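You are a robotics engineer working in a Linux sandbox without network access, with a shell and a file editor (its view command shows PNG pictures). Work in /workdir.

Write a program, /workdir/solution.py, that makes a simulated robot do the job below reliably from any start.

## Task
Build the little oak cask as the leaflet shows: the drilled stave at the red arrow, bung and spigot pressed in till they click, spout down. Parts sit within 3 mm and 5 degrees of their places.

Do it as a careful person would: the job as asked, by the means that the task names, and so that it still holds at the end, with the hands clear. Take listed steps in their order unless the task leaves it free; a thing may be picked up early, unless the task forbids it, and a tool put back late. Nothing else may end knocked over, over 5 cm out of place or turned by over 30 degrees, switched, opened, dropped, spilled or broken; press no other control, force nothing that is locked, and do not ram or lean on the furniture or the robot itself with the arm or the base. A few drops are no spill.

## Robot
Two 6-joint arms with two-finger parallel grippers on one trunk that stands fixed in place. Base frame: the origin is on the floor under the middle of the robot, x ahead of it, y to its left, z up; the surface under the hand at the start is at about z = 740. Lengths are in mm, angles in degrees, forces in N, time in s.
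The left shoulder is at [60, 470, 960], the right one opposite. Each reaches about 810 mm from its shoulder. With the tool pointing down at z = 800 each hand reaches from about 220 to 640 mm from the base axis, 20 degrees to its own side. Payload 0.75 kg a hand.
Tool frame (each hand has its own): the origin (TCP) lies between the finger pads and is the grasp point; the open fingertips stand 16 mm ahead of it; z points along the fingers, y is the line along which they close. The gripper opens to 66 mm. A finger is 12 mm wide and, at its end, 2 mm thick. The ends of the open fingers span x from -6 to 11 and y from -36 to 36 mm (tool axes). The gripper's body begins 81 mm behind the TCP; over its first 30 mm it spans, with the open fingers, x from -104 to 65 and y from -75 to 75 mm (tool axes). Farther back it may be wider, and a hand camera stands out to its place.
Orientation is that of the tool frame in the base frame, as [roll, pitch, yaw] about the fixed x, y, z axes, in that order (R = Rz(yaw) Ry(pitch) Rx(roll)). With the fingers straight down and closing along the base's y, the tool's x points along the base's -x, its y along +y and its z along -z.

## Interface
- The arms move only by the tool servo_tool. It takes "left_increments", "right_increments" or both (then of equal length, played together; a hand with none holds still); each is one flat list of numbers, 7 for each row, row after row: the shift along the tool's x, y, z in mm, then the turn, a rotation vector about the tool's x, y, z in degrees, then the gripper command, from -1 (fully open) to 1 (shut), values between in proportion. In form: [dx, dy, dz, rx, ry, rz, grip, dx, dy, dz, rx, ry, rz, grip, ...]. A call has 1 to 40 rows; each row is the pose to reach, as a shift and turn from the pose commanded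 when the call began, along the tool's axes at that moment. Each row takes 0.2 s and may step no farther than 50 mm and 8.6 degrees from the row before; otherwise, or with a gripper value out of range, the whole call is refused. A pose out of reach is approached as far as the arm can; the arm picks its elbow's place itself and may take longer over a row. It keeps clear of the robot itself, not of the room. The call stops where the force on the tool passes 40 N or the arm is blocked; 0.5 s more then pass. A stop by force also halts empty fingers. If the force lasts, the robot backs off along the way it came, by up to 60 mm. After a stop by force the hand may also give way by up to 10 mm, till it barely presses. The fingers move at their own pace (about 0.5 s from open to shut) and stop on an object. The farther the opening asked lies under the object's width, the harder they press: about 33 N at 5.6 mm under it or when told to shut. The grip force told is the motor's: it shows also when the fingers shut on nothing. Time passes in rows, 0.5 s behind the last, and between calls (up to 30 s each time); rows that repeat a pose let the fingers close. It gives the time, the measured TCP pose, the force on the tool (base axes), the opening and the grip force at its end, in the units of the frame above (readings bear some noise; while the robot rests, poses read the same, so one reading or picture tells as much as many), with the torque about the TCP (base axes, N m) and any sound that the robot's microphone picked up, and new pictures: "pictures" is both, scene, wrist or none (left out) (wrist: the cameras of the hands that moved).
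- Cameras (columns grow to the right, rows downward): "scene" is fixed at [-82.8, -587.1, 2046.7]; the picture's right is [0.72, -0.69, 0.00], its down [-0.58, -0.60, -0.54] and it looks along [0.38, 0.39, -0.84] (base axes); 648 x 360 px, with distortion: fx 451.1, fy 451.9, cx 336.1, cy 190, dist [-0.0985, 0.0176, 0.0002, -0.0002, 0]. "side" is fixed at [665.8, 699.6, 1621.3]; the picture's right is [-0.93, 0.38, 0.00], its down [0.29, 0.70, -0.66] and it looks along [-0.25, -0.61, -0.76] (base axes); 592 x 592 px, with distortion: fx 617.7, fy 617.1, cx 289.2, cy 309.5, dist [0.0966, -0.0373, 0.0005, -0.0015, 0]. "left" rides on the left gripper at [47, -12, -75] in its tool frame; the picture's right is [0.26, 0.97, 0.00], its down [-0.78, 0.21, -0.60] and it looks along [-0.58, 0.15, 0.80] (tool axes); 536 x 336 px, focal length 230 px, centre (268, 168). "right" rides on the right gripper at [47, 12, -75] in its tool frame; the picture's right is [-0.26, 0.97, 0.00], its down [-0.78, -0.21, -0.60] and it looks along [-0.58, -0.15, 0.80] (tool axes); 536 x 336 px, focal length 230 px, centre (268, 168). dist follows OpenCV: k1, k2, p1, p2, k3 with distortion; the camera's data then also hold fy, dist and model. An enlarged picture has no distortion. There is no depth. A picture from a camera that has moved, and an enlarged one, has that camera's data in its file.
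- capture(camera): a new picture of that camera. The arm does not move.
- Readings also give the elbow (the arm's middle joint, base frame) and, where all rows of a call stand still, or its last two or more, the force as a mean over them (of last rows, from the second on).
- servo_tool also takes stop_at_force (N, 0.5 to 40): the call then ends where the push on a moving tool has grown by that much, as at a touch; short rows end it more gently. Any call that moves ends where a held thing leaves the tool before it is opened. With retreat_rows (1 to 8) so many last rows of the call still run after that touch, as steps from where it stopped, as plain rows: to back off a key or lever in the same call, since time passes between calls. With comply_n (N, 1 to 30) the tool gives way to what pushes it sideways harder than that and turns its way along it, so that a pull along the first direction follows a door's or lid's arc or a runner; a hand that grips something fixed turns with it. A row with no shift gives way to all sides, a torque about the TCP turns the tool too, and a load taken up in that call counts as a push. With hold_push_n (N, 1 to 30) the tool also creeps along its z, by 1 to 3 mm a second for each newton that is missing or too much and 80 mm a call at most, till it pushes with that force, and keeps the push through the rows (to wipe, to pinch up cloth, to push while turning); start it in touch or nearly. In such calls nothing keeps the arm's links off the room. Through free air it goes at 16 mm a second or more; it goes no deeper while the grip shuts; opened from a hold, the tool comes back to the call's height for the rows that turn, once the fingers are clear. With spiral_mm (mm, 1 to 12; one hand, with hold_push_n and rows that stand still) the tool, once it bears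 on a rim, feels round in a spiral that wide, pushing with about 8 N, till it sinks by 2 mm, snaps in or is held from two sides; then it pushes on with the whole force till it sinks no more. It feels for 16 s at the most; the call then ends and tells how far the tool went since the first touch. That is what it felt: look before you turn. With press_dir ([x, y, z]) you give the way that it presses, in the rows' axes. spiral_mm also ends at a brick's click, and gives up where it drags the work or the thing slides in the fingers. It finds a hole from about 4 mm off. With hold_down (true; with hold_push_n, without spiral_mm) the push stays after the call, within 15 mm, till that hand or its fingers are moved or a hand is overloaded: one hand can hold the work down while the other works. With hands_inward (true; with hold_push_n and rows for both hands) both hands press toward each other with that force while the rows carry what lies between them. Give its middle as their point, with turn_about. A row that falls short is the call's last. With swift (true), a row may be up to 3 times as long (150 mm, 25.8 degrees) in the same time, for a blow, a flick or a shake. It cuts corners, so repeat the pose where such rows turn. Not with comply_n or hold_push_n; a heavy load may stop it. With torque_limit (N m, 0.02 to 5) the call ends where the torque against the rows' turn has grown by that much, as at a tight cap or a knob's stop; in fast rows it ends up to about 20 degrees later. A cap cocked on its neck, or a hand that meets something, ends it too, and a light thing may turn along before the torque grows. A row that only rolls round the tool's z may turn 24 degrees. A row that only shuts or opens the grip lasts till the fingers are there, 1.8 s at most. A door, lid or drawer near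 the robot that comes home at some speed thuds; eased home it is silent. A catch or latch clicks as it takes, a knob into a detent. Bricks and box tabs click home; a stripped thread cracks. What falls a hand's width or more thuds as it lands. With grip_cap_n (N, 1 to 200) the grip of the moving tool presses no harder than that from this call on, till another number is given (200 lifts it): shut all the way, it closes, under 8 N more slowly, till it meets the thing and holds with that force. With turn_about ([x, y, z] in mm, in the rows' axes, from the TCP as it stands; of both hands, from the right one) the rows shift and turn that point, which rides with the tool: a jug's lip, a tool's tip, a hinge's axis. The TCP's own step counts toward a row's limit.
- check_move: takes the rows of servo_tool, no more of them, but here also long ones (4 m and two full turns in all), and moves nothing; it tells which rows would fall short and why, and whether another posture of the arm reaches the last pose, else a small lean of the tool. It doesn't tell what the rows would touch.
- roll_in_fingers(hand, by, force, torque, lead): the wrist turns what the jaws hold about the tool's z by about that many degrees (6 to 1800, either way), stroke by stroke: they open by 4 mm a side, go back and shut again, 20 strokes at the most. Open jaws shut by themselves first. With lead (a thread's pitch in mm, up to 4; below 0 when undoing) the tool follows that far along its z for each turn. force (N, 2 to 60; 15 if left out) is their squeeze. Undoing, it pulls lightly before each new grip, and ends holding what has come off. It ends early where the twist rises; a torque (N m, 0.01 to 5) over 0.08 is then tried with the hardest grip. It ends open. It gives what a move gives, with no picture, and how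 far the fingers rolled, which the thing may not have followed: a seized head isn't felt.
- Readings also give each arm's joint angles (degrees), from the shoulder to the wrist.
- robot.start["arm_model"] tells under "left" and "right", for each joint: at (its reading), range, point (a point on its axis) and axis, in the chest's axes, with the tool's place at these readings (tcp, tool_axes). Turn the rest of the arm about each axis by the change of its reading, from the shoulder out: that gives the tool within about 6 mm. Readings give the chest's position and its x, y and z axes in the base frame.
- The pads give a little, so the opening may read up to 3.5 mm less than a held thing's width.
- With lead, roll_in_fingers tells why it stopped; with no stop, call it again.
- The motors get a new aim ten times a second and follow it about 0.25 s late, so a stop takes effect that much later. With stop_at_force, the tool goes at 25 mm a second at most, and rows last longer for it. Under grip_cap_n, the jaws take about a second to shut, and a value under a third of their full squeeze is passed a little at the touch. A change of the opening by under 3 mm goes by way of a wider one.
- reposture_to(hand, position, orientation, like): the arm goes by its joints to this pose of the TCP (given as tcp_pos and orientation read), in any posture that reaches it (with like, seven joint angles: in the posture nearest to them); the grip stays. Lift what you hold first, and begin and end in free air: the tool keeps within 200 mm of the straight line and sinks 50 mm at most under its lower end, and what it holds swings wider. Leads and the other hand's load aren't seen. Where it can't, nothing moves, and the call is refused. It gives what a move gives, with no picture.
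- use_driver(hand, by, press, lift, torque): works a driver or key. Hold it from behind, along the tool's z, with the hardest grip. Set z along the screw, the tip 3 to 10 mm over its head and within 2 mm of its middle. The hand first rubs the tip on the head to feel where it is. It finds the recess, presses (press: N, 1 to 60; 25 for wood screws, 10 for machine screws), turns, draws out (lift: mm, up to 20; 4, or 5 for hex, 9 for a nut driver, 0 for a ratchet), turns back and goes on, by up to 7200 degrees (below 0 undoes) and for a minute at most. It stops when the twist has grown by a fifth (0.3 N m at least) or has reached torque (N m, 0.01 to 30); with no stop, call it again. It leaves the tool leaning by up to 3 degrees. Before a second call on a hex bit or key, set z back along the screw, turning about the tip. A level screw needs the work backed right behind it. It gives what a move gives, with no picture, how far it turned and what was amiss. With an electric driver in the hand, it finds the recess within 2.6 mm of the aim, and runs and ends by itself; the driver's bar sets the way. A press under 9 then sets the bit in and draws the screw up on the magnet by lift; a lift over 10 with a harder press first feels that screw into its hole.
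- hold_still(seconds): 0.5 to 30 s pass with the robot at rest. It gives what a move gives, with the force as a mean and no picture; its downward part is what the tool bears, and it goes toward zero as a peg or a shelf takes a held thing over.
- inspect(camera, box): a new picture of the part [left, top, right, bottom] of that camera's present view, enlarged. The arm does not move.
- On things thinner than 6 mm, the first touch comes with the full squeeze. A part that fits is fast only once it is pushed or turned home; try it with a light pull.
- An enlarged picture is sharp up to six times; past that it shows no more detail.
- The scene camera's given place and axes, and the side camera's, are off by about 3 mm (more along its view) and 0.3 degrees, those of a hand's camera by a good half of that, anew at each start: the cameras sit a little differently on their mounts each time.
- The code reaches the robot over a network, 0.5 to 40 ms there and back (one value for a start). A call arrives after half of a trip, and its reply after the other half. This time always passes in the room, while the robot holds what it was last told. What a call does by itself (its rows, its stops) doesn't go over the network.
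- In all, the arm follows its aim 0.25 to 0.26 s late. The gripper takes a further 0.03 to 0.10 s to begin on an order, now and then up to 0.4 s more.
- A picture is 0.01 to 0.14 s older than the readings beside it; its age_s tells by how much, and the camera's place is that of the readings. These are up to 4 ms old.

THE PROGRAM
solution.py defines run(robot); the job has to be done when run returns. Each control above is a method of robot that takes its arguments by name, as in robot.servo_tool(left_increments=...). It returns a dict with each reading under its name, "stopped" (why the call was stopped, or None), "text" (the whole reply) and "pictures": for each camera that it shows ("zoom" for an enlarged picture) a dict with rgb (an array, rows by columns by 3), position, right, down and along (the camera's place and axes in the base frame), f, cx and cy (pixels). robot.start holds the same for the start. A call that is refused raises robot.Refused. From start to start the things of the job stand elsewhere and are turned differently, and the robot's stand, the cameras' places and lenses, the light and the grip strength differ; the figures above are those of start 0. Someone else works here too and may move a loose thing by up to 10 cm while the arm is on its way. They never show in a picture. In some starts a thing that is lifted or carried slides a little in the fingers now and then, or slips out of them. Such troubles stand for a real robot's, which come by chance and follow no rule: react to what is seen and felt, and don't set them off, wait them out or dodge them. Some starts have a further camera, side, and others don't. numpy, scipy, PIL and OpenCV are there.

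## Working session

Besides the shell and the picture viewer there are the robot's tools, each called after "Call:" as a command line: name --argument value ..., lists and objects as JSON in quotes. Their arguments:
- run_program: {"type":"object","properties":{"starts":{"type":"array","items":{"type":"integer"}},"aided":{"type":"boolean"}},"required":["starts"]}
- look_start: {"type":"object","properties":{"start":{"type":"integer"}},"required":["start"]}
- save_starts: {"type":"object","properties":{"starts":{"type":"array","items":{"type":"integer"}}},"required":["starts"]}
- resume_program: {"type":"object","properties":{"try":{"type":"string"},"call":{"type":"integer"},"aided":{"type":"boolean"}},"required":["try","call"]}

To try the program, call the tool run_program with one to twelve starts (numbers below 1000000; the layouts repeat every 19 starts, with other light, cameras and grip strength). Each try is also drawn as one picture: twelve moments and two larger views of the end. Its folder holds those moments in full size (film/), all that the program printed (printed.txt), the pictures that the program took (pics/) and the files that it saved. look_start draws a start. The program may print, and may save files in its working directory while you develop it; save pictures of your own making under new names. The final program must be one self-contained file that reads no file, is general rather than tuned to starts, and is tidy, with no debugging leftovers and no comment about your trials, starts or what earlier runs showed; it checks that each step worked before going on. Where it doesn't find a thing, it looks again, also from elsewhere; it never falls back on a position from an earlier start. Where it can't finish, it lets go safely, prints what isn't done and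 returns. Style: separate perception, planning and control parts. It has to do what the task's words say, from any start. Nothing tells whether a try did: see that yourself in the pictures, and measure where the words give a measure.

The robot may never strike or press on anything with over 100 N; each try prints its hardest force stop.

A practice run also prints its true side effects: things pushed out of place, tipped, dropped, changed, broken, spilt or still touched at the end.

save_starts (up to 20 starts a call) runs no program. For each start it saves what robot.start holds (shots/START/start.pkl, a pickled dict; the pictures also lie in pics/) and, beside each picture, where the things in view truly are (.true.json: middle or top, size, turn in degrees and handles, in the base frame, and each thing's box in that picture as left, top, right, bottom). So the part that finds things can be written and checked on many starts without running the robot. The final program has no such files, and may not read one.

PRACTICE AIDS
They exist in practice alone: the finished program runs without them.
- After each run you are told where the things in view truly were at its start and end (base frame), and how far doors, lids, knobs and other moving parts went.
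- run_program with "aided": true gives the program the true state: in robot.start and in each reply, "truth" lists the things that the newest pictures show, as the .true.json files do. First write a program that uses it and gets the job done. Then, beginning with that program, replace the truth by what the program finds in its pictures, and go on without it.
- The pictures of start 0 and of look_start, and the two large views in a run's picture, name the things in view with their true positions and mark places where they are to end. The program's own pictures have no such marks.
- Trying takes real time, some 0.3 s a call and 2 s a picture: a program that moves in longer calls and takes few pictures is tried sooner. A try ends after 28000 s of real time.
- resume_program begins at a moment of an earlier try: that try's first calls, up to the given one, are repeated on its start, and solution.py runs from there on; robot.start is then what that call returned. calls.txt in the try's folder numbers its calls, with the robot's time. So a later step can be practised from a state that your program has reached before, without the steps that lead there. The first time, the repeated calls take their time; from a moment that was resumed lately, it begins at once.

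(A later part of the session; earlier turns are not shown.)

```bash
cd /workdir; cat src/i_eyes.py
```

```text
# ======================================================================================
# Looking: choosing pictures, and keeping the world up to date with them.
# ======================================================================================

# Zones of the table, as their corners in the kit's frame.
LEFT_ZONE, RIGHT_ZONE = np.array([[-235, 70], [235, 530]]), np.array([[-215, -440], [150, -80]])
HOLDER_ZONE, MIDDLE_ZONE = np.array([[-240, 110], [-100, 250]]), np.array([[-240, -140], [190, 140]])
REST_ZONE = np.array([[-200, -55], [-95, 55]])
WIDE_ZONES = (MIDDLE_ZONE, np.array([[-240, 0], [280, 600]]), np.array([[-240, -560], [280, 0]]))
USUAL_ZONES = {"stave": LEFT_ZONE, "tap stave": LEFT_ZONE, "stick": HOLDER_ZONE, "bung": HOLDER_ZONE,
               "spigot": REST_ZONE, "lid": RIGHT_ZONE, **dict.fromkeys(HOOPS, RIGHT_ZONE)}
HOMES = {"stick": pose(STICK_HOLDER), "bung": pose([-160, 187.1, -17.8]), "spigot": pose(SPIGOT_REST)}
LEAST_SCORES = {"stick": 20, "bung": 12, "spigot": 15, "lid": 40, **dict.fromkeys(HOOPS, 40)}
# The least score, share and lead of a fit that is believed.
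AS_EXPECTED, CLEARLY, BEYOND_DOUBT = (2.0, 0.45, 0.0), (8.0, 0.45, 1.5), (12.0, 0.5, 2.0)
# How far from a part, and how steeply from above, a hand's camera looks at it.
CLOSE_UP = (170, 280), (10, 85)


def within(zone, point):
    return ((point[:2] > zone[0]) & (point[:2] < zone[1])).all()


def spots_on(thing, centre=None, reach=60, most=24):
    """Some edge points of a thing: all over it, or near a point."""
    points = apply(thing.pose, thing.shape.points)
    if centre is not None:
        away = norm(points - centre)
        points = points[away < max(reach, away.min() + 15)]
    return points[::len(points) // most + 1]


def hand_near(point):
    return "left" if point[1] > 0 else "right"


def first_finds(studies, count):
    """The first so many views that showed a thing, allowing for two that didn't."""
    return list(itertools.islice(filter(None, itertools.islice(studies, count + 2)), count))


class Eyes:
    def __init__(self, mover):
        self.mover, self.planner, self.world = mover, mover.planner, mover.world
        self.fixed = [name for name in FIXED_CAMERAS if name in self.world.mounts]

    def look(self, camera, things=(), around=None, **search):
        """Take a picture and measure the kit and these things. Returns the view and all that was found."""
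        view = self.mover.picture(camera, around)
        found = [self.world.kit] if self.world.measure(camera, view, self.world.kit, enough=(30, 0.52)) else []
        return view, found + [thing for thing in things if self.world.measure(camera, view, thing, **search)]

    def look_closely(self, camera, things, spots, **search):
        """The same with an enlarged picture of the spots; no picture is taken if the camera can't show them."""
        outlook = self.mover.outlook(camera)
        shown = spots[outlook.shows(spots, self.world.things)]
        if len(shown) < 3 or (camera in HANDS and norm(shown - outlook.eye).min() > 400):
            return None, []
        return self.look(camera, things, np.vstack([shown, ball(shown.mean(0), 55)]), **search)

    def find_near(self, camera, view, thing, leeway):
        """Seek a thing in a view that should show it well, farther from its supposed place than its doubt allows."""
        if view.shows(spots_on(thing, most=60), self.world.things).mean() < 0.2:
            return None
        self.world.loosen(thing, leeway)
        fit = self.world.measure(camera, view, thing, BEYOND_DOUBT, samples=5000)
        if not fit:
            self.world.loosen(thing, -leeway)
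        return fit

    def _move_to_see(self, hand, spots, known, distances, elevations, avoid):
        world, planner = self.world, self.planner
        opening = world.opening[hand] if world.held_by(hand) else FULL_OPENING
        for attempt in range(4):
            if attempt == 2:
                self.mover.make_way(hand)
            scenery = [thing for thing in world.things if thing.holder != hand] + world.arm(OTHER[hand])
            found = planner.viewpoint(hand, spots, known, scenery, planner.surroundings(hand) + list(avoid),
                                      distances, elevations, opening)
            route = planner.route(hand, found[0], opening) if found and found[1] > 0 else None
            if route is not None:
                self.mover.travel(hand, route, None if world.held_by(hand) else opening)
                return True
        return False

    def tour(self, hand, spots, distances, elevations, avoid=(), known=0.1):
        """Bring a hand's camera to one viewpoint after another, each adding most to what is known of the spots.

        The more is known of them at first, the less a view of a few new spots counts against a view of many.
        """
        known = np.tile(known * np.eye(3), (len(spots), 1, 1))
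        while self._move_to_see(hand, spots, known, distances, elevations, avoid):
            outlook = self.mover.outlook(hand)
            known += bearing_information(outlook.eye, spots) * outlook.shows(spots, self.world.things)[:, None, None]
            yield

    def studies(self, thing, hand, spots, hosts=(), avoid=(), may_have_moved=True):
        """Measure a thing from ever new viewpoints; yields each view in the kit's frame, or None if it isn't found."""
        leeway = doubt(4, 5)
        for _ in self.tour(hand, spots, *CLOSE_UP, avoid, 0.7):
            whole, found = self.look(hand, [thing], sure=CLEARLY)
            if thing not in found and may_have_moved and self.find_near(hand, whole, thing, leeway):
                found.append(thing)
            close, also = self.look_closely(hand, [*hosts, thing], spots, sure=AS_EXPECTED if thing in found else CLEARLY)
            if thing in found + also:
                yield (close or whole).seen_from(self.world.kit.pose)
            else:
                leeway = doubt(8, 12)
                yield None

    def watch(self, thing, seat, spots, hosts=()):
        """Measure a held part in one camera after another, till its tip's place is well known.

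        Returns whether any camera found it.
        """
        seen = False
        for camera in (OTHER[thing.holder], *reversed(self.fixed), thing.holder):
            seen |= thing in self.look_closely(camera, [*hosts, thing], spots)[1]
            if seen and self.world.doubt_between(thing, seat.tip, seat.host) < 0.4:
                break
        return seen

    def find_in_hand(self, thing):
        """Measure how a part sits in the hand; if need be, hold it up in the middle. Returns whether it was found."""
        hand = thing.holder

        def is_found():
            return (thing in self.look(hand, [thing], sure=CLEARLY, samples=5000)[1]
                    or bool(first_finds(self.studies(thing, OTHER[hand], spots_on(thing)), 1)))

        is_at_the_cask = norm(self.world.on_kit(thing.pose)[:2, 3]) < 85
        if not is_at_the_cask and is_found():
            return True
        self.mover.park(OTHER[hand])
        self.mover.go(hand, SHOWING[hand])
        return is_found()

    def others_on_kit(self, thing):
        back = inv(self.world.kit.pose)
        return [other.moved(back) for other in self.world.things if other is not thing]

    def check_ends(self, thing, views):
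        """Turn a part over or end for end if the views, in the kit's frame, show it so. Returns whether they do."""
        world, shape, others, fits = self.world, thing.shape, self.others_on_kit(thing), []
        if shape not in LOOK_ALIKES or not views:
            return False
        for at in world.on_kit(thing.pose) @ LOOK_ALIKES[shape]:
            fit = locate(views, Body("", shape, at), doubt(3, 3), others, 2, 400)
            fits.append(replace(fit, score=fit.score + shade_score(views, Body("", shape, fit.pose), others)))
        best = max(fits, key=lambda fit: fit.score)
        if best.score < 1.05 * fits[0].score + 4:
            return False
        world.put(thing, world.kit.pose @ best.pose, doubt(2, 2), thing.holder)
        return True

    def _views_at_hand(self, spots, cameras):
        looks = [self.look_closely(camera, (), spots) for camera in cameras]
        return [view.seen_from(self.world.kit.pose) for view, found in looks if found]

    def _views_around(self, spots, count):
        return [view for hand in HANDS for _ in itertools.islice(self.tour(hand, spots, (200, 300), (10, 70)), count)
                for view in self._views_at_hand(spots, [hand])]

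    def _fit_in_seat(self, seat, views):
        """The best pose, in the kit's frame, for a part that is in its seat or caught on its way there."""
        others, shape = self.others_on_kit(seat.thing), seat.thing.shape
        lever = self.world.on_kit(seat.at(0))[:3, :3] @ (shape.centre - seat.tip)
        spread = doubt([1.5, 1.5, 3], [3, 3, 1]) if seat.has_play else hinged(doubt(1.8, 3), lever)
        fits = []
        for height in seat.perches:
            fits.append(locate(views, Body("", shape, self.world.on_kit(seat.at(height))), spread, others, 2, 600))
            if fits[0].share > 0.6 and fits[0].score > 45:
                break
        return max(fits, key=lambda fit: fit.score)

    def examine(self, seat):
        """Measure the part that has been let go at a seat; with more views unless it is plainly home."""
        thing, world = seat.thing, self.world
        spots = np.vstack([spots_on(Body("", thing.shape, seat.at(height))) for height in (0, seat.perches[-1])])
        views = self._views_at_hand(spots, (*HANDS, *self.fixed))
        fit = self._fit_in_seat(seat, views)
        if len(views) < 2 or fit.share < 0.5 or not seat.is_home(world.kit.pose @ fit.pose):
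            fit = self._fit_in_seat(seat, views + self._views_around(spots, 1))
        if fit.share < 0.35:
            raise Lost(thing)
        world.put(thing, world.kit.pose @ fit.pose, fit.spread + doubt(0.3, 0.3))

    def review(self, seats):
        """Those of the filled seats whose parts now seem to be out of place."""
        spots = np.vstack([spots_on(seat.thing, most=8) for seat in seats])
        views = self._views_around(spots, 2) + self._views_at_hand(spots, self.fixed)
        fits = [self._fit_in_seat(seat, views) for seat in seats]
        return [seat for seat, fit in zip(seats, fits)
                if fit.in_sight > 40 and (fit.share < 0.35 or not seat.is_home(self.world.kit.pose @ fit.pose, 0.8))]


class Scout:
    """Finds the kit and the parts whose places aren't known."""

    def __init__(self, eyes):
        self.eyes, self.mover, self.planner, self.world = eyes, eyes.mover, eyes.planner, eyes.world
        self.searches = Counter()

    def get_bearings(self):
        """Find the kit and the leaflet, and learn how each arm differs from its readings."""
        world, mover = self.world, self.mover
        for hand in HANDS:
            world.measure_fingers(hand, mover.picture(hand))
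            mover.regain_aim(hand)
            mover.follow(hand, REST[hand])
        table = apply(IN_FRONT, box(-240, 330, -450, 450, TABLE_LEVEL, 10))
        views = [(camera, mover.picture(camera, table)) for camera in self.eyes.fixed]
        if not [1 for camera, view in views if world.measure(camera, view, world.kit, samples=8000)]:
            raise Setback("the kit isn't to be seen")
        if not world.named("leaflet"):
            leaflet = world.add("leaflet", LEAFLET, world.kit.pose @ pose([190, 0, TABLE_LEVEL]),
                                doubt([20, 35, 2], [0.3, 1.5, 9]))
            world.measure(*views[0], leaflet)
        base = spots_on(world.kit, world.kit.pose[:3, 3], 120)
        for hand in HANDS:
            found = 0
            for _ in itertools.islice(self.eyes.tour(hand, base, (270, 360), (45, 85)), 5):
                view = mover.picture(hand)
                world.measure_fingers(hand, view)
                found += bool(world.measure(hand, view, world.kit, (30, 0.4, 5), samples=5000))
                if found == 2:
                    break
            mover.park(hand)
        return True

    def _gather_views(self, zone, count):
        """Views of a zone from several sides, in the kit's frame."""
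        world, eyes = self.world, self.eyes
        hand = hand_near(apply(world.kit.pose, np.r_[zone.mean(0), 0]))
        self.mover.park(OTHER[hand])
        spots = np.stack(np.meshgrid(*np.linspace(*zone, 9).T), -1).reshape(-1, 2)
        spots = apply(world.kit.pose, np.c_[spots, floor_heights(spots) + 30])
        around, views = spots if np.ptp(zone, axis=0).max() < 200 else None, []
        for _ in itertools.islice(eyes.tour(hand, spots, (240, 380), (50, 88)), count + 2):
            view, found = eyes.look(hand, around=around)
            views += [view.seen_from(world.kit.pose)] if found else []
            if len(views) == count:
                break
        self.mover.park(hand)
        return views + [eyes.look(camera, around=spots)[0].seen_from(world.kit.pose) for camera in eyes.fixed]

    def lacking(self, name):
        """How many parts of this name are nowhere in the world; the tap stave counts as a stave."""
        if "stave" in name:
            return 10 - len(self.world.named("stave") + self.world.named("tap stave"))
        return 1 - len(self.world.named(name))

    def _check_known(self, zone, views):
        """Correct or forget the loose parts in a zone. Returns all that is known, in the kit's frame."""
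        world = self.world
        bodies = {thing: thing.moved(inv(world.kit.pose)) for thing in world.things}
        for thing, body in list(bodies.items()):
            if thing.name in KINDS and not thing.seated and within(zone, body.centre):
                fit = refine(views, body, doubt(2, 2), [other for other in bodies.values() if other is not body])
                if fit.share >= 0.42:
                    body.pose = fit.pose
                    world.put(thing, world.kit.pose @ fit.pose, fit.spread + doubt(1, 1))
                elif fit.in_sight > 20:
                    world.forget(thing)
                    del bodies[thing]
        return bodies.values()

    def take_stock(self, zone, names, count, last_places=()):
        """Look over a zone: check the loose parts known there, and seek the lacking ones of these names."""
        world, views = self.world, self._gather_views(zone, count)
        search = Search(views, self._check_known(zone, views))

        def add(name, fit):
            thing = world.add(name, KINDS[name].shape, world.kit.pose @ fit.pose, fit.spread + doubt(1, 1))
            if name == "stave":
                thing.drilled = drilled_score(views, fit.pose, search.known)
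            else:
                search.explain(Body(name, thing.shape, fit.pose))

        def near_last_places(shape):
            return [locate(views, Body("", shape, at), doubt(10, 10), search.known, samples=6000).pose for at in last_places]

        for name in [name for name in HOMES if name in names and self.lacking(name)]:
            fit = search.fit(KINDS[name].shape, HOMES[name])
            if fit.score > LEAST_SCORES[name] and fit.share > 0.5:
                add(name, fit)
        if any("stave" in name for name in names) and self.lacking("stave"):
            for fit in search.staves(self.lacking("stave"), near_last_places(STAVE)):
                add("stave", fit)
        for name in [name for name in names if name in LEAST_SCORES and self.lacking(name)]:
            shape = KINDS[name].shape
            nearby = near_last_places(shape) + ([HOMES[name]] if name in HOMES else [])
            fits = [search.fit(shape, at) for at in (*nearby, *search.resting(shape, KINDS[name].rests, zone))]
            if name in HOOPS:
                fits = [fit for fit in fits if hoop_metal(views, Body(name, shape, fit.pose), search.known) == name]
            best = max(fits, key=lambda fit: fit.score, default=None)
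            if best and best.score > LEAST_SCORES[name]:
                add(name, best)

    def survey(self):
        """The first look over the whole table."""
        self.take_stock(RIGHT_ZONE, ["lid", *HOOPS], 4)
        self.take_stock(LEFT_ZONE, ["stick", "stave"], 8)
        self.planner.unseen_height = 12
        self.take_stock(HOLDER_ZONE, ["stick", "bung"], 3)
        self.take_stock(REST_ZONE, ["spigot"], 2)
        return True

    def seek(self, name):
        """Look for a part where it usually is; when asked again, in one wider zone after another."""
        zones = (USUAL_ZONES[name], *WIDE_ZONES)
        self.searches[name] += 1
        self.take_stock(zones[(self.searches[name] - 1) % len(zones)], [name], 6)

    def seek_around(self, thing):
        """Give up what was known of a part, and look for it around its last place."""
        at = self.world.on_kit(thing.pose)
        self.world.forget(thing)
        zone = np.clip(apply(at, thing.shape.centre)[:2] + [[-150], [150]], *WORK_SPACE[:, :2])
        self.take_stock(zone, [thing.name], 5, [at])

    def find_tap_stave(self):
        """Look closely at the staves, the likeliest first, till one shows the tap hole."""
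        eyes = self.eyes
        for thing in sorted(self.world.named("stave"), key=lambda thing: -thing.drilled):
            views = first_finds(eyes.studies(thing, hand_near(thing.centre), spots_on(thing, apply(thing.pose, TAP_HOLE))), 2)
            eyes.check_ends(thing, views)
            thing.drilled = drilled_score(views, self.world.on_kit(thing.pose), [thing.moved(inv(self.world.kit.pose)),
                                                                                 *eyes.others_on_kit(thing)])
            if thing.drilled > 5:
                thing.name, thing.shape = "tap stave", TAP_STAVE
                return
```

```bash
cd /workdir; cat src/e_world.py src/k_job.py
```

```text
# ======================================================================================
# Perception: one Kalman filter over the arms' errors, the cameras' mounts and all things.
# ======================================================================================

FIXED_CAMERAS = ("scene", "side")


def doubt(mm, degrees):
    """The covariance of a twist, from one size or three for its shift and for its turn."""
    return np.diag(np.r_[np.broadcast_to(mm, 3), np.broadcast_to(degrees, 3)] ** 2.0)


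def hinged(spread, lever):
    """The doubt in a pose, told about a point that lies so far from the one that it was told about."""
    carry = np.eye(6)
    carry[:3, 3:] = np.radians(np.cross(np.eye(3), lever)).T
    return carry @ spread @ carry.T


IN_FRONT, IN_FRONT_DOUBT = pose([520, 0, 740 - TABLE_LEVEL]), doubt([50, 70, 4], [0.1, 0.1, 2])


def camera_pose(picture):
    return frame(picture["position"], picture["along"], picture["down"])


def hand_bodies(hand, tool, opening):
    return [Body(hand, PALM, tool),
            *[Body(hand, FINGERS[side], tool @ pose(side * opening / 2 * Y)) for side in (1, -1)]]


def arm_bodies(hand, tool, elbow, opening):
    """The palm, the two fingers, the forearm and the upper arm."""
    wrist = apply(tool, -HAND_LENGTH * Z)
    sideways = np.cross(Z, wrist - SHOULDER[hand])
    return hand_bodies(hand, tool, opening) + [Body(hand, LIMB, frame(elbow, wrist - elbow, sideways)),
                                               Body(hand, LIMB, frame(SHOULDER[hand], elbow - SHOULDER[hand], sideways))]


class Thing(Body):
    """A body whose pose is estimated: against the kit, or in the hand that holds it."""

    def __init__(self, name, shape, slot):
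        super().__init__(name, shape, np.eye(4))
        self.slot, self.anchor, self.holder, self.seated, self.drilled = slot, np.eye(4), None, False, 0.0


class World:
    def __init__(self, start):
        self.state, self.spread = np.zeros(0), np.zeros((0, 0))
        self.things, self.joints, self.opening = [], {}, {}
        self.arm_slots = {hand: self._new_slot(np.diag(ARM_ERROR_SIZE ** 2)) for hand in HANDS}
        self.mounts = dict(CAMERA_MOUNT)
        self.camera_slots = {hand: self._new_slot(doubt(1.7, 0.2)) for hand in HANDS}
        for name in FIXED_CAMERAS:
            if name in start["pictures"]:
                self.mounts[name] = camera_pose(start["pictures"][name])
                self.camera_slots[name] = self._new_slot(doubt([3, 3, 6], 0.3))
        self.free_slots = []
        self.kit = Thing("kit", KIT, self._new_slot(IN_FRONT_DOUBT))
        self.kit.anchor = IN_FRONT
        self.things.append(self.kit)
        self.read(start)

    def _new_slot(self, spread):
        self.state = np.r_[self.state, np.zeros(len(spread))]
        self.spread = block_diag(self.spread, spread)
        return np.arange(len(self.state) - len(spread), len(self.state))

    def read(self, reply):
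        """Take in new readings."""
        for hand in HANDS:
            axes = Rotation.from_euler("xyz", reply[hand + "_orientation"], degrees=True).as_matrix()
            joints = backward(hand, pose(reply[hand + "_tcp_pos"], axes))
            if hand in self.joints:
                self.jog(hand, np.exp(-np.abs(joints - self.joints[hand]) / 1.5))
            self.joints[hand], self.opening[hand] = joints, reply[hand + "_gripper_width"]
        self._refresh()

    def jog(self, hand, kept=np.full(6, 0.5)):
        """After a move or a touch, only a share is kept of what was known of the joints' play."""
        play = self.arm_slots[hand][PLAY]
        self.state[play] *= kept
        self.spread[play] *= kept[:, None]
        self.spread[:, play] *= kept
        self.spread[play, play] += ARM_ERROR_SIZE[PLAY] ** 2 * (1 - kept ** 2)
        self._refresh()

    def reach(self, hand, joints):
        """Where the tool and the elbow truly are at these readings."""
        return forward(hand, joints, self.state[self.arm_slots[hand]])

    def posture(self, hand, tool):
        """The readings at which the tool truly has this pose."""
        errors = self.state[self.arm_slots[hand]]
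        aim = pose(-errors[SHIFT]) @ tool
        for _ in range(2):
            joints = backward(hand, aim) - errors[OFFSET] - errors[PLAY]
            aim = aim @ inv(forward(hand, joints, errors)[0]) @ tool
        return backward(hand, aim) - errors[OFFSET] - errors[PLAY]

    def tool(self, hand, state=None):
        state = self.state if state is None else state
        return forward(hand, self.joints[hand], state[..., self.arm_slots[hand]])[0]

    def mount(self, name, state=None):
        twist = (self.state if state is None else state)[..., self.camera_slots[name]]
        return self.mounts[name] @ pose(twist[..., :3], rot(twist[..., 3:]))

    def camera(self, name, state=None):
        return self.tool(name, state) @ self.mount(name, state) if name in HANDS else self.mount(name, state)

    def _pose_of(self, thing, state):
        twist = state[..., thing.slot]
        if thing.holder:
            return self.tool(thing.holder, state) @ nudged(pose(PAD), twist) @ pose(-PAD) @ thing.anchor
        placed = thing.shape.nudged(thing.anchor, twist)
        return placed if thing is self.kit else self._pose_of(self.kit, state) @ placed

    def _refresh(self):
        for thing in self.things:
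            thing.pose = self._pose_of(thing, self.state)

    def on_kit(self, at):
        """A pose as it reads in the kit's frame."""
        return inv(self.kit.pose) @ at

    def add(self, name, shape, at, spread):
        thing = Thing(name, shape, self.free_slots.pop() if self.free_slots else self._new_slot(spread))
        self.things.append(thing)
        self.put(thing, at, spread)
        return thing

    def forget(self, thing):
        self.things.remove(thing)
        self.free_slots.append(thing.slot)

    def put(self, thing, at, spread, holder=None):
        """Start afresh on a thing. The doubt of a held one is about the pads, in the tool's axes."""
        thing.holder, thing.anchor = holder, inv(self.tool(holder) if holder else self.kit.pose) @ at
        self.state[thing.slot] = self.spread[thing.slot] = self.spread[:, thing.slot] = 0
        self.loosen(thing, spread)
        self._refresh()

    def count_as_seated(self, thing, seated=True):
        """The edges of the seated staves serve as the kit's own."""
        thing.seated = seated
        self.kit.shape = KIT.joined([Body(stave.name, stave.shape, self.on_kit(stave.pose))
                                     for stave in self.things if stave.seated and "stave" in stave.name])

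    def loosen(self, thing, spread):
        self.spread[np.ix_(thing.slot, thing.slot)] += spread

    def named(self, name):
        return [thing for thing in self.things if thing.name == name]

    def held_by(self, hand):
        return [thing for thing in self.things if thing.holder == hand]

    def arm(self, hand):
        return arm_bodies(hand, *self.reach(hand, self.joints[hand]), self.opening[hand])

    def in_the_way(self, name):
        """The parts of the robot that can hide things from this camera."""
        return [body for hand in HANDS for body in self.arm(hand)
                if hand != name or body.shape in FINGERS.values()]

    def view(self, name, picture):
        return View(picture, self.camera(name), self.in_the_way(name))

    def measure(self, name, view, thing, sure=(4.0, 0.3, 1.5), **search):
        """Find a thing in the view just taken by this camera, and learn from it if it is clear."""
        others = [other for other in self.things if other is not thing]
        noise, ray = doubt(0.15, 0.08), thing.centre - view.eye
        noise[:3, :3] += np.outer(ray, ray) * (0 if thing is self.kit else 0.003) ** 2
        return self._measure(name, view, thing, lambda state: self._pose_of(thing, state),
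                             others, sure, noise, search)

    def measure_fingers(self, hand, view):
        """Learn where the camera sits on the hand from the open fingers in its view."""
        view = copy.copy(view)
        view.occluders = []
        return self._measure(hand, view, Body(hand, OPEN_FINGERS, self.tool(hand)),
                             lambda state: self.tool(hand, state), [], (8.0, 0.35, 2.0), doubt(0.5, 0.5), {})

    def _measure(self, name, view, body, pose_of, others, sure, noise, search):
        camera, start = self.camera(name), pose_of(self.state)

        def seeming_twist(state):
            return body.shape.twist(start, camera @ inv(self.camera(name, state)) @ pose_of(state))

        slopes = seeming_twist(self.state + 0.01 * np.eye(len(self.state))).T / 0.01
        expected = slopes @ self.spread @ slopes.T + noise
        view.pose = camera
        fit = locate([view], body, expected, others, **search)
        if np.any(np.array([fit.score, fit.share + min(fit.score, 16) / 400, fit.lead]) < sure):
            return None
        gain = self.spread @ slopes.T @ np.linalg.inv(expected)
        seen, change = body.shape.twist(start, fit.pose), np.zeros(len(self.state))
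        for _ in range(3):
            change = gain @ (seen - seeming_twist(self.state + change) + slopes @ change)
        self.state += change
        self.spread -= gain @ (expected - fit.spread) @ gain.T
        self.spread = (self.spread + self.spread.T) / 2
        self._refresh()
        view.pose, view.occluders = self.camera(name), self.in_the_way(name)
        return fit

    def doubt_between(self, thing, point, other):
        """How far a point that rides on a thing may be off against the other, in its least known direction."""
        def place(state):
            return apply(inv(self._pose_of(other, state)) @ self._pose_of(thing, state), point)

        slopes = (place(self.state + 0.01 * np.eye(len(self.state))) - place(self.state)).T / 0.01
        return np.sqrt(np.linalg.eigvalsh(slopes @ self.spread @ slopes.T)[-1])


# ======================================================================================
# The job, in the leaflet's order.
# ======================================================================================

STAVE_ORDER = (TAP_SLOT, 0, 36, -36, 72, -72, 108, -108, 144, -144)
MOST_MOVES, MOST_SETBACKS = 40, 12
AWKWARD = 4.5
# The spigot is pushed level, and the loose cask would slide away from much force.
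BUNG_FORCES, SPIGOT_FORCES = (7, 12, 16, 20, 25, 31), (5, 6.2, 7.3, 8.3, 9.3)


def cask_seats(kit):
    """The seats in three stages: of the parts that stand in the base, of those that go on from above, of the spigot."""
    top = pose(BASE_TOP * Z)
    standing = [Seat("stick", kit, top @ pose(-15 * Z), -Z, 0 * Z, 15)]
    standing += [Seat("tap stave" if slot == TAP_SLOT else "stave", kit, top @ turn(slot * Z) @ pose(SLOT_RADIUS * X),
                      -Z, -TENON_LENGTH * Z, TENON_LENGTH, (0, 4, 7), (0, 5, 10), 14 * X * (k > 1))
                 for k, slot in enumerate(STAVE_ORDER)]
    later = []
    for name, (_, _, ledge) in zip(HOOPS, STAVE_STEPS):
        drop = STAVE_HEIGHT - ledge - 0.7
        later.append(Seat(name, kit, top @ pose((ledge + 0.7) * Z), -Z, 0 * Z, drop, tuple(drop - np.array([14, 11, 8, 6, 4.5])),
                          tuple(np.linspace(0, drop, round(drop / 7) + 1)), has_play=True))
    lid = Seat("lid", kit, top @ pose(STAVE_HEIGHT * Z), -Z, -8 * Z, 8, has_play=True)
    bung = Seat("bung", kit, pose(23 * Z), -Z, -15 * Z, 15, perches=(0, 5, 10), on=lid, clicking=BUNG_FORCES)
    spigot = Seat("spigot", kit, standing[1].goal @ pose(TAP_HOLE) @ turn(180 * Z), X, 13 * X, 13,
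                  perches=(0, 4, 8), clicking=SPIGOT_FORCES)
    return standing, [*later, lid, bung], [spigot]


class Job:
    def __init__(self, robot):
        self.robot, self.world = robot, World(robot.start)
        self.planner = Planner(self.world)
        self.grips = GripPlanner(self.planner)
        self.touches = TouchPlanner(self.grips)
        self.mover = Mover(robot, self.planner)
        self.eyes = Eyes(self.mover)
        self.scout, self.hands = Scout(self.eyes), Hands(self.eyes)
        self.stages = cask_seats(self.world.kit)
        self.seats = [seat for stage in self.stages for seat in stage]
        self.tally, self.shunned = Counter(), []

    def last_grips(self, thing, seat):
        """The grips that can seat a part; after setbacks their costs are stirred, so that others get their turn."""
        stir = 0.4 * min(self.tally["setbacks"], 5)
        return [replace(grip, cost=grip.cost + stir * self.planner.random.random())
                for grip in self.grips.ways_to_seat(thing, seat)]

    def choose(self, loose, lasts):
        """The part to take next: the highest free one, unless it is awkward to grip or has given trouble."""
        rated = {}
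        for pinned, thing in sorted(((self.grips.is_pinned(thing), thing) for thing in loose),
                                    key=lambda entry: (entry[0], -entry[1].centre[2])):
            costs = [grip.cost for grip in self.grips.ways_to_take(thing, lasts, self.shunned)]
            rated[thing] = min([*costs, 6]) + 6 * pinned + 3 * self.tally[thing]
            if rated[thing] < 1.3:
                break
        return min(rated, key=rated.get)

    def loose_parts(self, name):
        """The loose parts of a name; those that aren't known are looked for first."""
        def known():
            return [thing for thing in self.world.named(name) if not thing.seated]

        if name == "tap stave" and not known():
            self.scout.find_tap_stave()
        if not known():
            self.scout.seek(name)
        elif name == "stave" and self.scout.lacking(name) and len(known()) % 3 == 0:
            self.scout.take_stock(USUAL_ZONES[name], [name], 6)
        if not known():
            raise Setback(f"no {name} is to be seen")
        return known()

    def fetch(self, seat):
        """Take up a part for a seat; one that is stuck in the seat comes first, and one that is home stays."""
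        loose = self.loose_parts(seat.name)
        loose = [thing for thing in loose if norm(thing.centre - apply(seat.at(0), thing.shape.centre)) < 30] or loose
        if seat.is_home(loose[0].pose):
            seat.thing = loose[0]
            return
        lasts = self.last_grips(loose[0], seat)
        if not lasts:
            raise Setback(f"no hand can reach the place of the {seat.name}")
        thing = self.choose(loose, lasts)
        self.check_on(thing)
        firsts = (self.grips.ways_to_take(thing, lasts, self.shunned)
                  or self.grips.ways_to_take(thing, lasts, self.shunned, 20000))
        plan = self.grips.chain(thing, firsts, lasts)
        if not plan or plan[1].cost > AWKWARD + 0.5 * self.tally["shoves"]:
            touch = self.touches.shove(thing, 1.0 if plan else 0.3 - self.tally[thing])
            if touch:
                self.tally["shoves"] += 1
                self.hands.shove(thing, touch)
                return self.check_on(thing, 2)
        if not plan:
            self.tally[thing] += 1
            raise Setback(f"the {thing.name} can be neither gripped nor pushed")
        self.shunned.append(thing.pose @ plan[1].pose)
        self.tally["passes"] = self.tally["planned as last"] = 0
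        self.hands.take(thing, plan[1])

    def check_on(self, thing, count=1):
        """Make sure of where a loose part lies; with a further view if it seems to have moved."""
        before = thing.pose
        self.world.loosen(thing, doubt(1.5, 1.5))
        studies = self.eyes.studies(thing, hand_near(thing.centre), spots_on(thing))
        views = first_finds(studies, 1)
        if views and (count > 1 or self.tally["setbacks"] or np.any(np.array(gap(before, thing.pose)) > (5, 6))):
            count = 2
            views += first_finds(studies, 1)
        if len(views) < count:
            raise Lost(thing)
        self.eyes.check_ends(thing, views)
        if norm(thing.centre - apply(before, thing.shape.centre)) > 5 and not self.grips.is_borne(thing):
            raise Lost(thing)

    def deliver(self, thing, seat):
        """Seat a held part, or else pass it to a better grip, or else lay it down."""
        grip, passes = self.hands.grip_on(thing), self.tally["passes"]
        slacks = SLACKS[1:] if passes > 1 or self.tally["planned as last"] else SLACKS[1:2]
        placing = next(filter(None, (self.grips.placings(grip.hand, thing, [grip], seat, slack)[0] for slack in slacks)), None)
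        if placing and self.tally["insertions"] < 3:
            self.tally["insertions"] += 1
            if Insertion(self.eyes, thing, seat, placing).run():
                return
            self.tally["setbacks"] += 1
        self.tally["insertions"] = 0
        lasts = self.last_grips(thing, seat)
        plan = self.grips.chain(thing, [grip], lasts) if passes < 5 else None
        if plan:
            self.tally["passes"] += 1
            self.tally["planned as last"] = any((last.hand, last.family) == (plan[2].hand, plan[2].family) for last in lasts)
            return self.hands.pass_on(thing, *plan[2:])
        self.lay_down(thing)

    def lay_down(self, thing):
        tool = self.touches.resting_place(thing)
        if tool is None:
            raise Setback(f"no place to lay the {thing.name} down")
        self.hands.lay_down(thing, tool)

    def settle(self, seat):
        """Check a part that has been let go. If it isn't home, press on it; if that doesn't help, take it anew."""
        thing, presses = seat.thing, self.tally["presses"]
        if seat.has_clicked:
            self.world.put(thing, seat.at(0), doubt(1, 1))
            return self.world.count_as_seated(thing)
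        self.eyes.examine(seat)
        lacks_click = seat.clicking and presses < 3
        if seat.is_home(thing.pose, min(0.3 * presses, 0.9)) and not lacks_click:
            if "stave" in thing.name:
                self.world.put(thing, seat.at(0), doubt(0.2, 0.2))
            return self.world.count_as_seated(thing)
        short = seat.miss(thing.pose)[0]
        if thing.name not in HOOPS and (presses % 4 == 3 or (short < 1 and not lacks_click)):
            seat.thing = None
        self.tally["presses"] += 1
        if seat.thing:
            points = pressing_points(thing, seat)
            shifts = np.tile(np.clip(short, 0, 8) * seat.inward, (len(points), 1))
            touch = self.touches.touch(thing, points, seat.inward, shifts)
            if not touch:
                raise Setback(f"no hand can press on the {thing.name}")
            has_clicked = self.hands.press(thing, touch, seat.clicking or SEATING_FORCES[:presses + 1])
            seat.has_clicked = has_clicked and bool(seat.clicking)

    def advance(self, seat):
        """Bring a seat's part one move nearer to it. Returns whether the seat is filled."""
        held = [thing for thing in self.world.things if thing.holder]
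        self.planner.unseen_height = 50 if any(map(self.scout.lacking, KINDS)) else 12
        if held:
            self.deliver(held[0], seat)
        elif seat.thing in self.world.things:
            self.settle(seat)
        else:
            self.fetch(seat)
        return seat.is_filled

    def recover(self, thing):
        """Find a part again that was lost sight of."""
        if thing.holder:
            self.world.loosen(thing, AFTER_A_CARRY)
            self.tally["doubts"] += 1
            if self.tally["doubts"] % 3 and self.eyes.find_in_hand(thing):
                return
            self.lay_down(thing)
        for seat in self.seats:
            if seat.thing is thing:
                seat.thing = None
        self.scout.seek_around(thing)

    def persist(self, move, *arguments):
        """Repeat a move, through setbacks, till it reports success. Returns whether it did."""
        self.tally, self.shunned, lost = Counter(), [], None
        for _ in range(MOST_MOVES):
            try:
                if lost:
                    thing, lost = lost, None
                    self.recover(thing)
                if move(*arguments):
                    return True
            except (Setback, self.robot.Refused) as setback:
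                print(f"Setback: {setback}.")
                lost = getattr(setback, "thing", None)
                self.tally["setbacks"] += 1
                if self.tally["setbacks"] > MOST_SETBACKS:
                    break
        return False

    def review(self, stage):
        """Look over the parts of a stage that can come loose, but for the stick, which the staves hide."""
        seats = [seat for seat in stage if seat.name != "stick" and not seat.clicking]
        for seat in self.eyes.review(seats) if seats else ():
            self.world.count_as_seated(seat.thing, False)
        return True

    def prepare(self):
        return self.persist(self.scout.get_bearings) and self.persist(self.scout.survey)

    def assemble(self):
        """Fill the seats in their order; after each stage, look it over and mend what has come loose."""
        def fill(stage):
            return all(seat.is_filled or self.persist(self.advance, seat) for seat in stage)

        return all(fill(stage) and self.persist(self.review, stage) and fill(stage) for stage in self.stages)

    def withdraw(self):
        """Lay down what is held, and bring both arms clear."""
        for thing in [thing for thing in self.world.things if thing.holder]:
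            self.lay_down(thing)
        for hand in HANDS:
            self.mover.park(hand)
        return True


def run(robot):
    job = Job(robot)
    if job.prepare():
        job.assemble()
    job.persist(job.withdraw)
    undone = [seat.name + (" not clicked home" if seat.is_filled else " not in place")
              for seat in job.seats if not seat.is_filled or (seat.clicking and not seat.has_clicked)]
    print("Not done: " + ", ".join(undone) + "." if undone else "The cask is built.")
```

```bash
cd /workdir; p(){ awk -v a=$2 -v b=$3 '$1>=a && $1<=b' runs/024_start$1/log.txt | cut -c1-200; }; p 51 380 416; echo; p 50 892 928
```

```text
 380  785.7   214    add stave@[162. 196. -28.]
 380  785.7   214  v201 side f3329 | kit 420/0.75/420 d0.4,0.0
 380  785.7   214  == CK stave S(-36) seated 4
 380  785.7   222  check_on stave@[ 98. 272. -33.]
 382  819.8   223   v202 left f230 | kit 105/0.60/105 d0.9,0.3 | stave 72/0.73/73 d0.9,0.5
 383  819.8   223   v203 left f449 | kit 35/0.56/35 d0.7,0.0 | stave 90/0.71/89 d0.5,1.2
 385  825.2   223   v204 left f230 | kit 143/0.64/143 d1.2,0.2 | stave 58/0.71/58 d0.8,0.1
 386  825.2   225  take stave@[ 98. 271. -33.] G(left,w33,o45,c1.2,f-1,p[ -7.   0. 124.],y[ 0.01 -1.   -0.  ],z[ 0.92  0.01 -0.39])
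 386  825.2   225   v205 left f729 | kit 25/0.56/16 d0.2,0.1 | stave 93/0.73/93 d0.1,0.4
 388  829.4   225   v206 left f230 | kit 101/0.57/101 d1.2,0.1 | stave 57/0.70/8 d0.9,0.2
 390  831.5   225   v207 left f230 | kit 34/0.57/34 d1.2,0.3 | stave 59/0.72/59 d0.7,0.6
 393  837.1   225   grip left 0.0 -> 32.3 F [-10.5, 2.6, 1.7]
 394  839.2   225   find_in_hand stave@[ 97. 272. -10.]
 395  839.2   226  v208 left f230 | kit 29/0.68/30 d1.4,0.1 | stave 38/0.67/19 d11.9,10.5
 395  839.2   226  == CK stave S(-36) seated 4
 395  839.2   227  pass_on stave@[ 96. 270. -22.] G(right,w15,o66,c0.7,f205,p[ 0.  0. 58.],y[-1. -0. -0.],z[ 0.    0.97 -0.26]) .
 397  849.3   229   v209 left f230 | kit 164/0.68/164 d0.6,0.1 | stave 14/0.46/15 d2.2,4.4
 399  854.4   229  PRINT Setback: the stave isn't where it was.
 399  854.4   229  recover stave@[-123.  -81.   85.]
 399  854.4   229   find_in_hand stave@[-123.  -81.   85.]
 399  854.4   229    v210 right f230 | kit 140/0.57/140 d1.7,0.2 | stave NO -9/0.17/-9
 400  854.4   229  v211 left f230 | kit 159/0.68/159 d0.5,0.0 | stave 21/0.51/21 d1.6,1.2
 400  854.4   229  == CK stave S(-36) seated 4
 400  854.4   231  pass_on stave@[-121.  -81.   85.] G(right,w12,o66,c0.7,f280,p[-1.  0. 86.],y[1. 0. 0.],z[ 0.  1. -0.]) .
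 403  862.6   231   v212 left f230 | kit 168/0.68/168 d1.3,0.2 | stave 18/0.48/19 d0.6,0.3
 405  868.3   231  PRINT Setback: the stave isn't where it was.
 405  868.3   231  recover stave@[-122.  -82.   97.]
 405  868.3   231   find_in_hand stave@[-122.  -82.   97.]
 405  868.3   231    v213 right f230 | kit 150/0.55/150 d2.0,0.2 | stave NO -17/0.15/-17
 406  868.3   232  v214 left f230 | kit 163/0.66/163 d0.2,0.0 | stave 18/0.48/19 d0.5,0.4
 406  868.3   232  == CK stave S(-36) seated 4
 406  868.3   233  pass_on stave@[-122.  -82.   97.] G(right,w12,o66,c0.8,f280,p[-1.  0. 86.],y[1. 0. 0.],z[ 0.  1. -0.]) .
 409  877.3   234   v215 left f230 | kit 179/0.71/179 d0.7,0.1 | stave 19/0.49/19 d2.1,1.5
 411  883.5   234  PRINT Setback: the stave isn't where it was.
 411  883.5   234  recover stave@[-120.  -82.   89.]
 411  883.5   234   lay_down stave@[-120.  -82.   89.] .
 411  883.5   235    v216 right f230 | kit 154/0.56/154 d1.2,0.2 | stave NO -16/0.17/-15
 414  895.1   235    grip left 45.2 -> 45.5 F [-4.9, -0.9, 2.4]
 415  897.6   235   forget stave@[ 31. 490. -36.]
 415  897.6   235   take_stock . . 5 .

 892 1940.5   470  v438 left f476 | kit NO 0/0.00/0 | stave 61/0.66/61 d0.5,0.1
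 892 1940.5   470  == CK stave S(-144) seated 10
 892 1940.5   471  check_on stave@[236. 197. -46.]
 894 1944.7   472   v439 left f230 | kit 6/0.97/6 d0.5,0.1 | stave 71/0.72/71 d1.4,0.9
 895 1944.7   472   v440 left f628 | kit NO 0/0.00/0 | stave 63/0.78/64 d0.9,1.0
 897 1950.0   472   v441 left f230 | kit 18/0.98/5 d0.1,0.0 | stave 47/0.63/47 d2.1,0.2
 898 1950.0   477  take stave@[236. 199. -45.] G(left,w38,o63,c5.3,f-1,p[-3.  1.  3.],y[-0.06  0.95  0.32],z[ 0.69 -0.19  0.7 ])
 898 1950.0   477   v442 left f563 | kit NO 0/0.00/0 | stave 60/0.62/57 d0.4,0.5
 900 1958.0   477   v443 left f230 | kit NO 0/0.00/0 | stave 38/0.60/39 d1.4,0.5
 902 1960.2   477   v444 left f230 | kit NO 0/0.00/0 | stave 31/0.57/31 d0.8,0.1
 904 1963.6   477   grip left 0.0 -> 36.3 F [-6.7, 3.0, 5.3]
 906 1967.5   477   find_in_hand stave@[232. 202.  -7.]
 907 1967.5   478  v445 left f230 | kit NO 0/0.00/0 | stave 11/0.50/2 d17.7,15.9
 907 1967.5   478  == CK stave S(-144) seated 10
 907 1967.5   482  pass_on stave@[239. 192. -20.] G(right,w12,o66,c3.8,f258,p[-1.  0. 86.],y[1. 0. 0.],z[ 0.   -0.97 -0.26]) .
 910 1987.6   486   v446 left f230 | kit 64/0.68/64 d0.8,0.1 | stave 9/0.45/4 d5.9,5.6
 912 1993.1   487  PRINT Setback: the stave isn't where it was.
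 912 1993.1   487  recover stave@[-118.  -48.  132.]
 912 1993.1   487   find_in_hand stave@[-118.  -48.  132.]
 912 1993.1   487    v447 right f230 | kit 69/0.53/69 d1.1,0.2 | stave NO -24/0.05/-24
 913 1993.1   487  v448 left f230 | kit 61/0.67/61 d0.5,0.0 | stave 10/0.49/11 d1.9,2.4
 913 1993.1   487  == CK stave S(-144) seated 10
 913 1993.1   491  pass_on stave@[-120.  -48.  133.] G(right,w12,o66,c4.0,f259,p[-1.  0. 86.],y[-1. -0.  0.],z[ 0.   -0.97 -0.26]) .
 916 2004.4   491   v449 left f230 | kit 56/0.69/56 d0.9,0.1 | stave 8/0.44/8 d0.4,0.3
 918 2008.6   492  PRINT Setback: the stave isn't where it was.
 918 2008.6   492  recover stave@[-120.  -47.  133.]
 918 2008.6   492   find_in_hand stave@[-120.  -47.  133.]
 918 2008.6   492    v450 right f230 | kit 67/0.43/69 d1.5,0.3 | stave NO -13/0.15/-13
 919 2008.6   492  v451 left f230 | kit 52/0.68/52 d0.1,0.0 | stave 9/0.46/9 d0.3,0.2
 919 2008.6   492  == CK stave S(-144) seated 10
 919 2008.6   495  pass_on stave@[-120.  -47.  133.] G(right,w12,o66,c4.3,f256,p[-1.  0. 86.],y[1. 0. 0.],z[ 0. -1.  0.]) .
 922 2020.8   496   v452 left f230 | kit 72/0.69/72 d1.3,0.1 | stave 11/0.51/11 d2.8,1.3
 924 2024.6   496  PRINT Setback: the stave isn't where it was.
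 924 2024.6   496  recover stave@[-126. -159.  176.]
 924 2024.6   497   lay_down stave@[-126. -159.  176.] .
 924 2024.6   499    v453 right f230 | kit 127/0.52/128 d1.1,0.1 | stave NO -18/0.10/-18
 927 2040.0   499    grip left 48.7 -> 48.9 F [-0.7, -1.6, -0.4]
 928 2042.6   499   forget stave@[-18. 477. -32.]
 928 2042.6   499   take_stock . . 5 .
```

```bash
cd /workdir; cat dev/show.py; cat dev/crop.py; cat dev/lib.py | head -50; cat dev/ck.py
```

```text
# show.py run name v1 v2 ... : crops around a thing with its supposed outline
exec(open('/workdir/dev/lib.py').read())
run,name=sys.argv[1:3];ims=[];L=[]
for a in sys.argv[3:]:
    v=load_view(f'{run}/v{int(a):03d}.pkl');T=v.d['things']
    B=[Body(n,KIT if n=='kit' else LEAFLET if n=='leaflet' else KINDS[n].shape,p) for n,p,h in T]
    sel=[b for b,(n,p,h) in zip(B,T) if name=='all' and n not in('kit','leaflet') or n==name or (name=='held' and h)]
    g=np.clip(255*(v.rgb/255.)**0.7,0,255).astype(np.uint8);v.rgb=g
    sc=536/v.size[0]
    im=draw(v,sel,sc=sc*1.0,others=[b for b in B if b not in sel]) if os.environ.get('RAW') is None else cv2.resize(g[:,:,::-1],None,fx=sc,fy=sc)
    ims.append(im[:400]);L.append(f"{a} {v.d['name']}")
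sheet(ims,3,labels=L)
# crop.py name  run:v run:v ... : enlarged crops around a thing, raw and with outline
exec(open('/workdir/dev/lib.py').read())
name=sys.argv[1];ims=[];L=[];R=float(os.environ.get('R',45))
for a in sys.argv[2:]:
    run,k=a.split(':');v=load_view(f'runs/{run}/v{int(k):03d}.pkl');T=v.d['things']
    B=[Body(n,KIT if n=='kit' else LEAFLET if n=='leaflet' else KINDS[n].shape,p) for n,p,h in T]
    sel=[b for b,(n,p,h) in zip(B,T) if n==name or (name=='held' and h)]
    v.rgb=np.clip(255*(v.rgb/255.)**0.7,0,255).astype(np.uint8)
    px=v.project(ball(sel[0].centre,R));lo,hi=px.min(0),px.max(0);sc=300/(hi-lo).max();c=(lo+hi)/2*sc
    for im in (draw(v,sel,sc=sc,others=[b for b in B if b not in sel]),):
        im=cv2.getRectSubPix(im,(300,300),tuple(map(float,c)));ims.append(im);L.append(a[-9:]+' '+v.d['name'])
sheet(ims,5,labels=L)
import os
os.environ['OPENBLAS_NUM_THREADS']='1'
import glob,pickle,time,sys,json
exec(compile(''.join(open(f).read() for f in sorted(glob.glob('/workdir/src/*.py'))),'/workdir/tmp/all.py','exec'))
open('/workdir/tmp/all.py','w').write(''.join(open(f).read() for f in sorted(glob.glob('/workdir/src/*.py'))))
np.set_printoptions(precision=2,suppress=True,linewidth=170)
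exec(open('/workdir/dev/draw.py').read())
def truth(s):
    out={}
    for f in glob.glob(f'/workdir/shots/{s%19}/pics/*.true.json'):
        for t in json.load(open(f))['things']: out[t['name'],tuple(t['centre'])]=t
    return list(out.values())
def true_base(s):
    return [np.array(t['centre'][:2]+[789.5])-[-160,243,0] for t in truth(s) if t['name']=='charred stick'][0]
# load a checkpoint offline (needs dev/lib.py)
_s=open('/workdir/dev/rec.py').read();exec(_s[_s.index('def restore'):_s.index('def run(')])
def load_ck(f):
    ck=pickle.load(open(f,'rb'));start=pickle.load(open(os.path.dirname(f)+'/start.pkl','rb'))
    class R: pass
    r=R();r.start=start;J=Job(r);restore(J,ck);return J
def moves(run): return [[np.array(x) if isinstance(x,list) else x for x in json.loads(l)] for l in open(run+'/moves.txt')]
```

```bash
cd /workdir; timeout 200 python -u dev/show.py runs/024_start51 all 205 207 208 209 210 216 && cp tmp/m.png tmp/m1.png; timeout 200 python -u dev/show.py runs/024_start50 all 442 444 445 446 447 453
```

```text
(no output)
```

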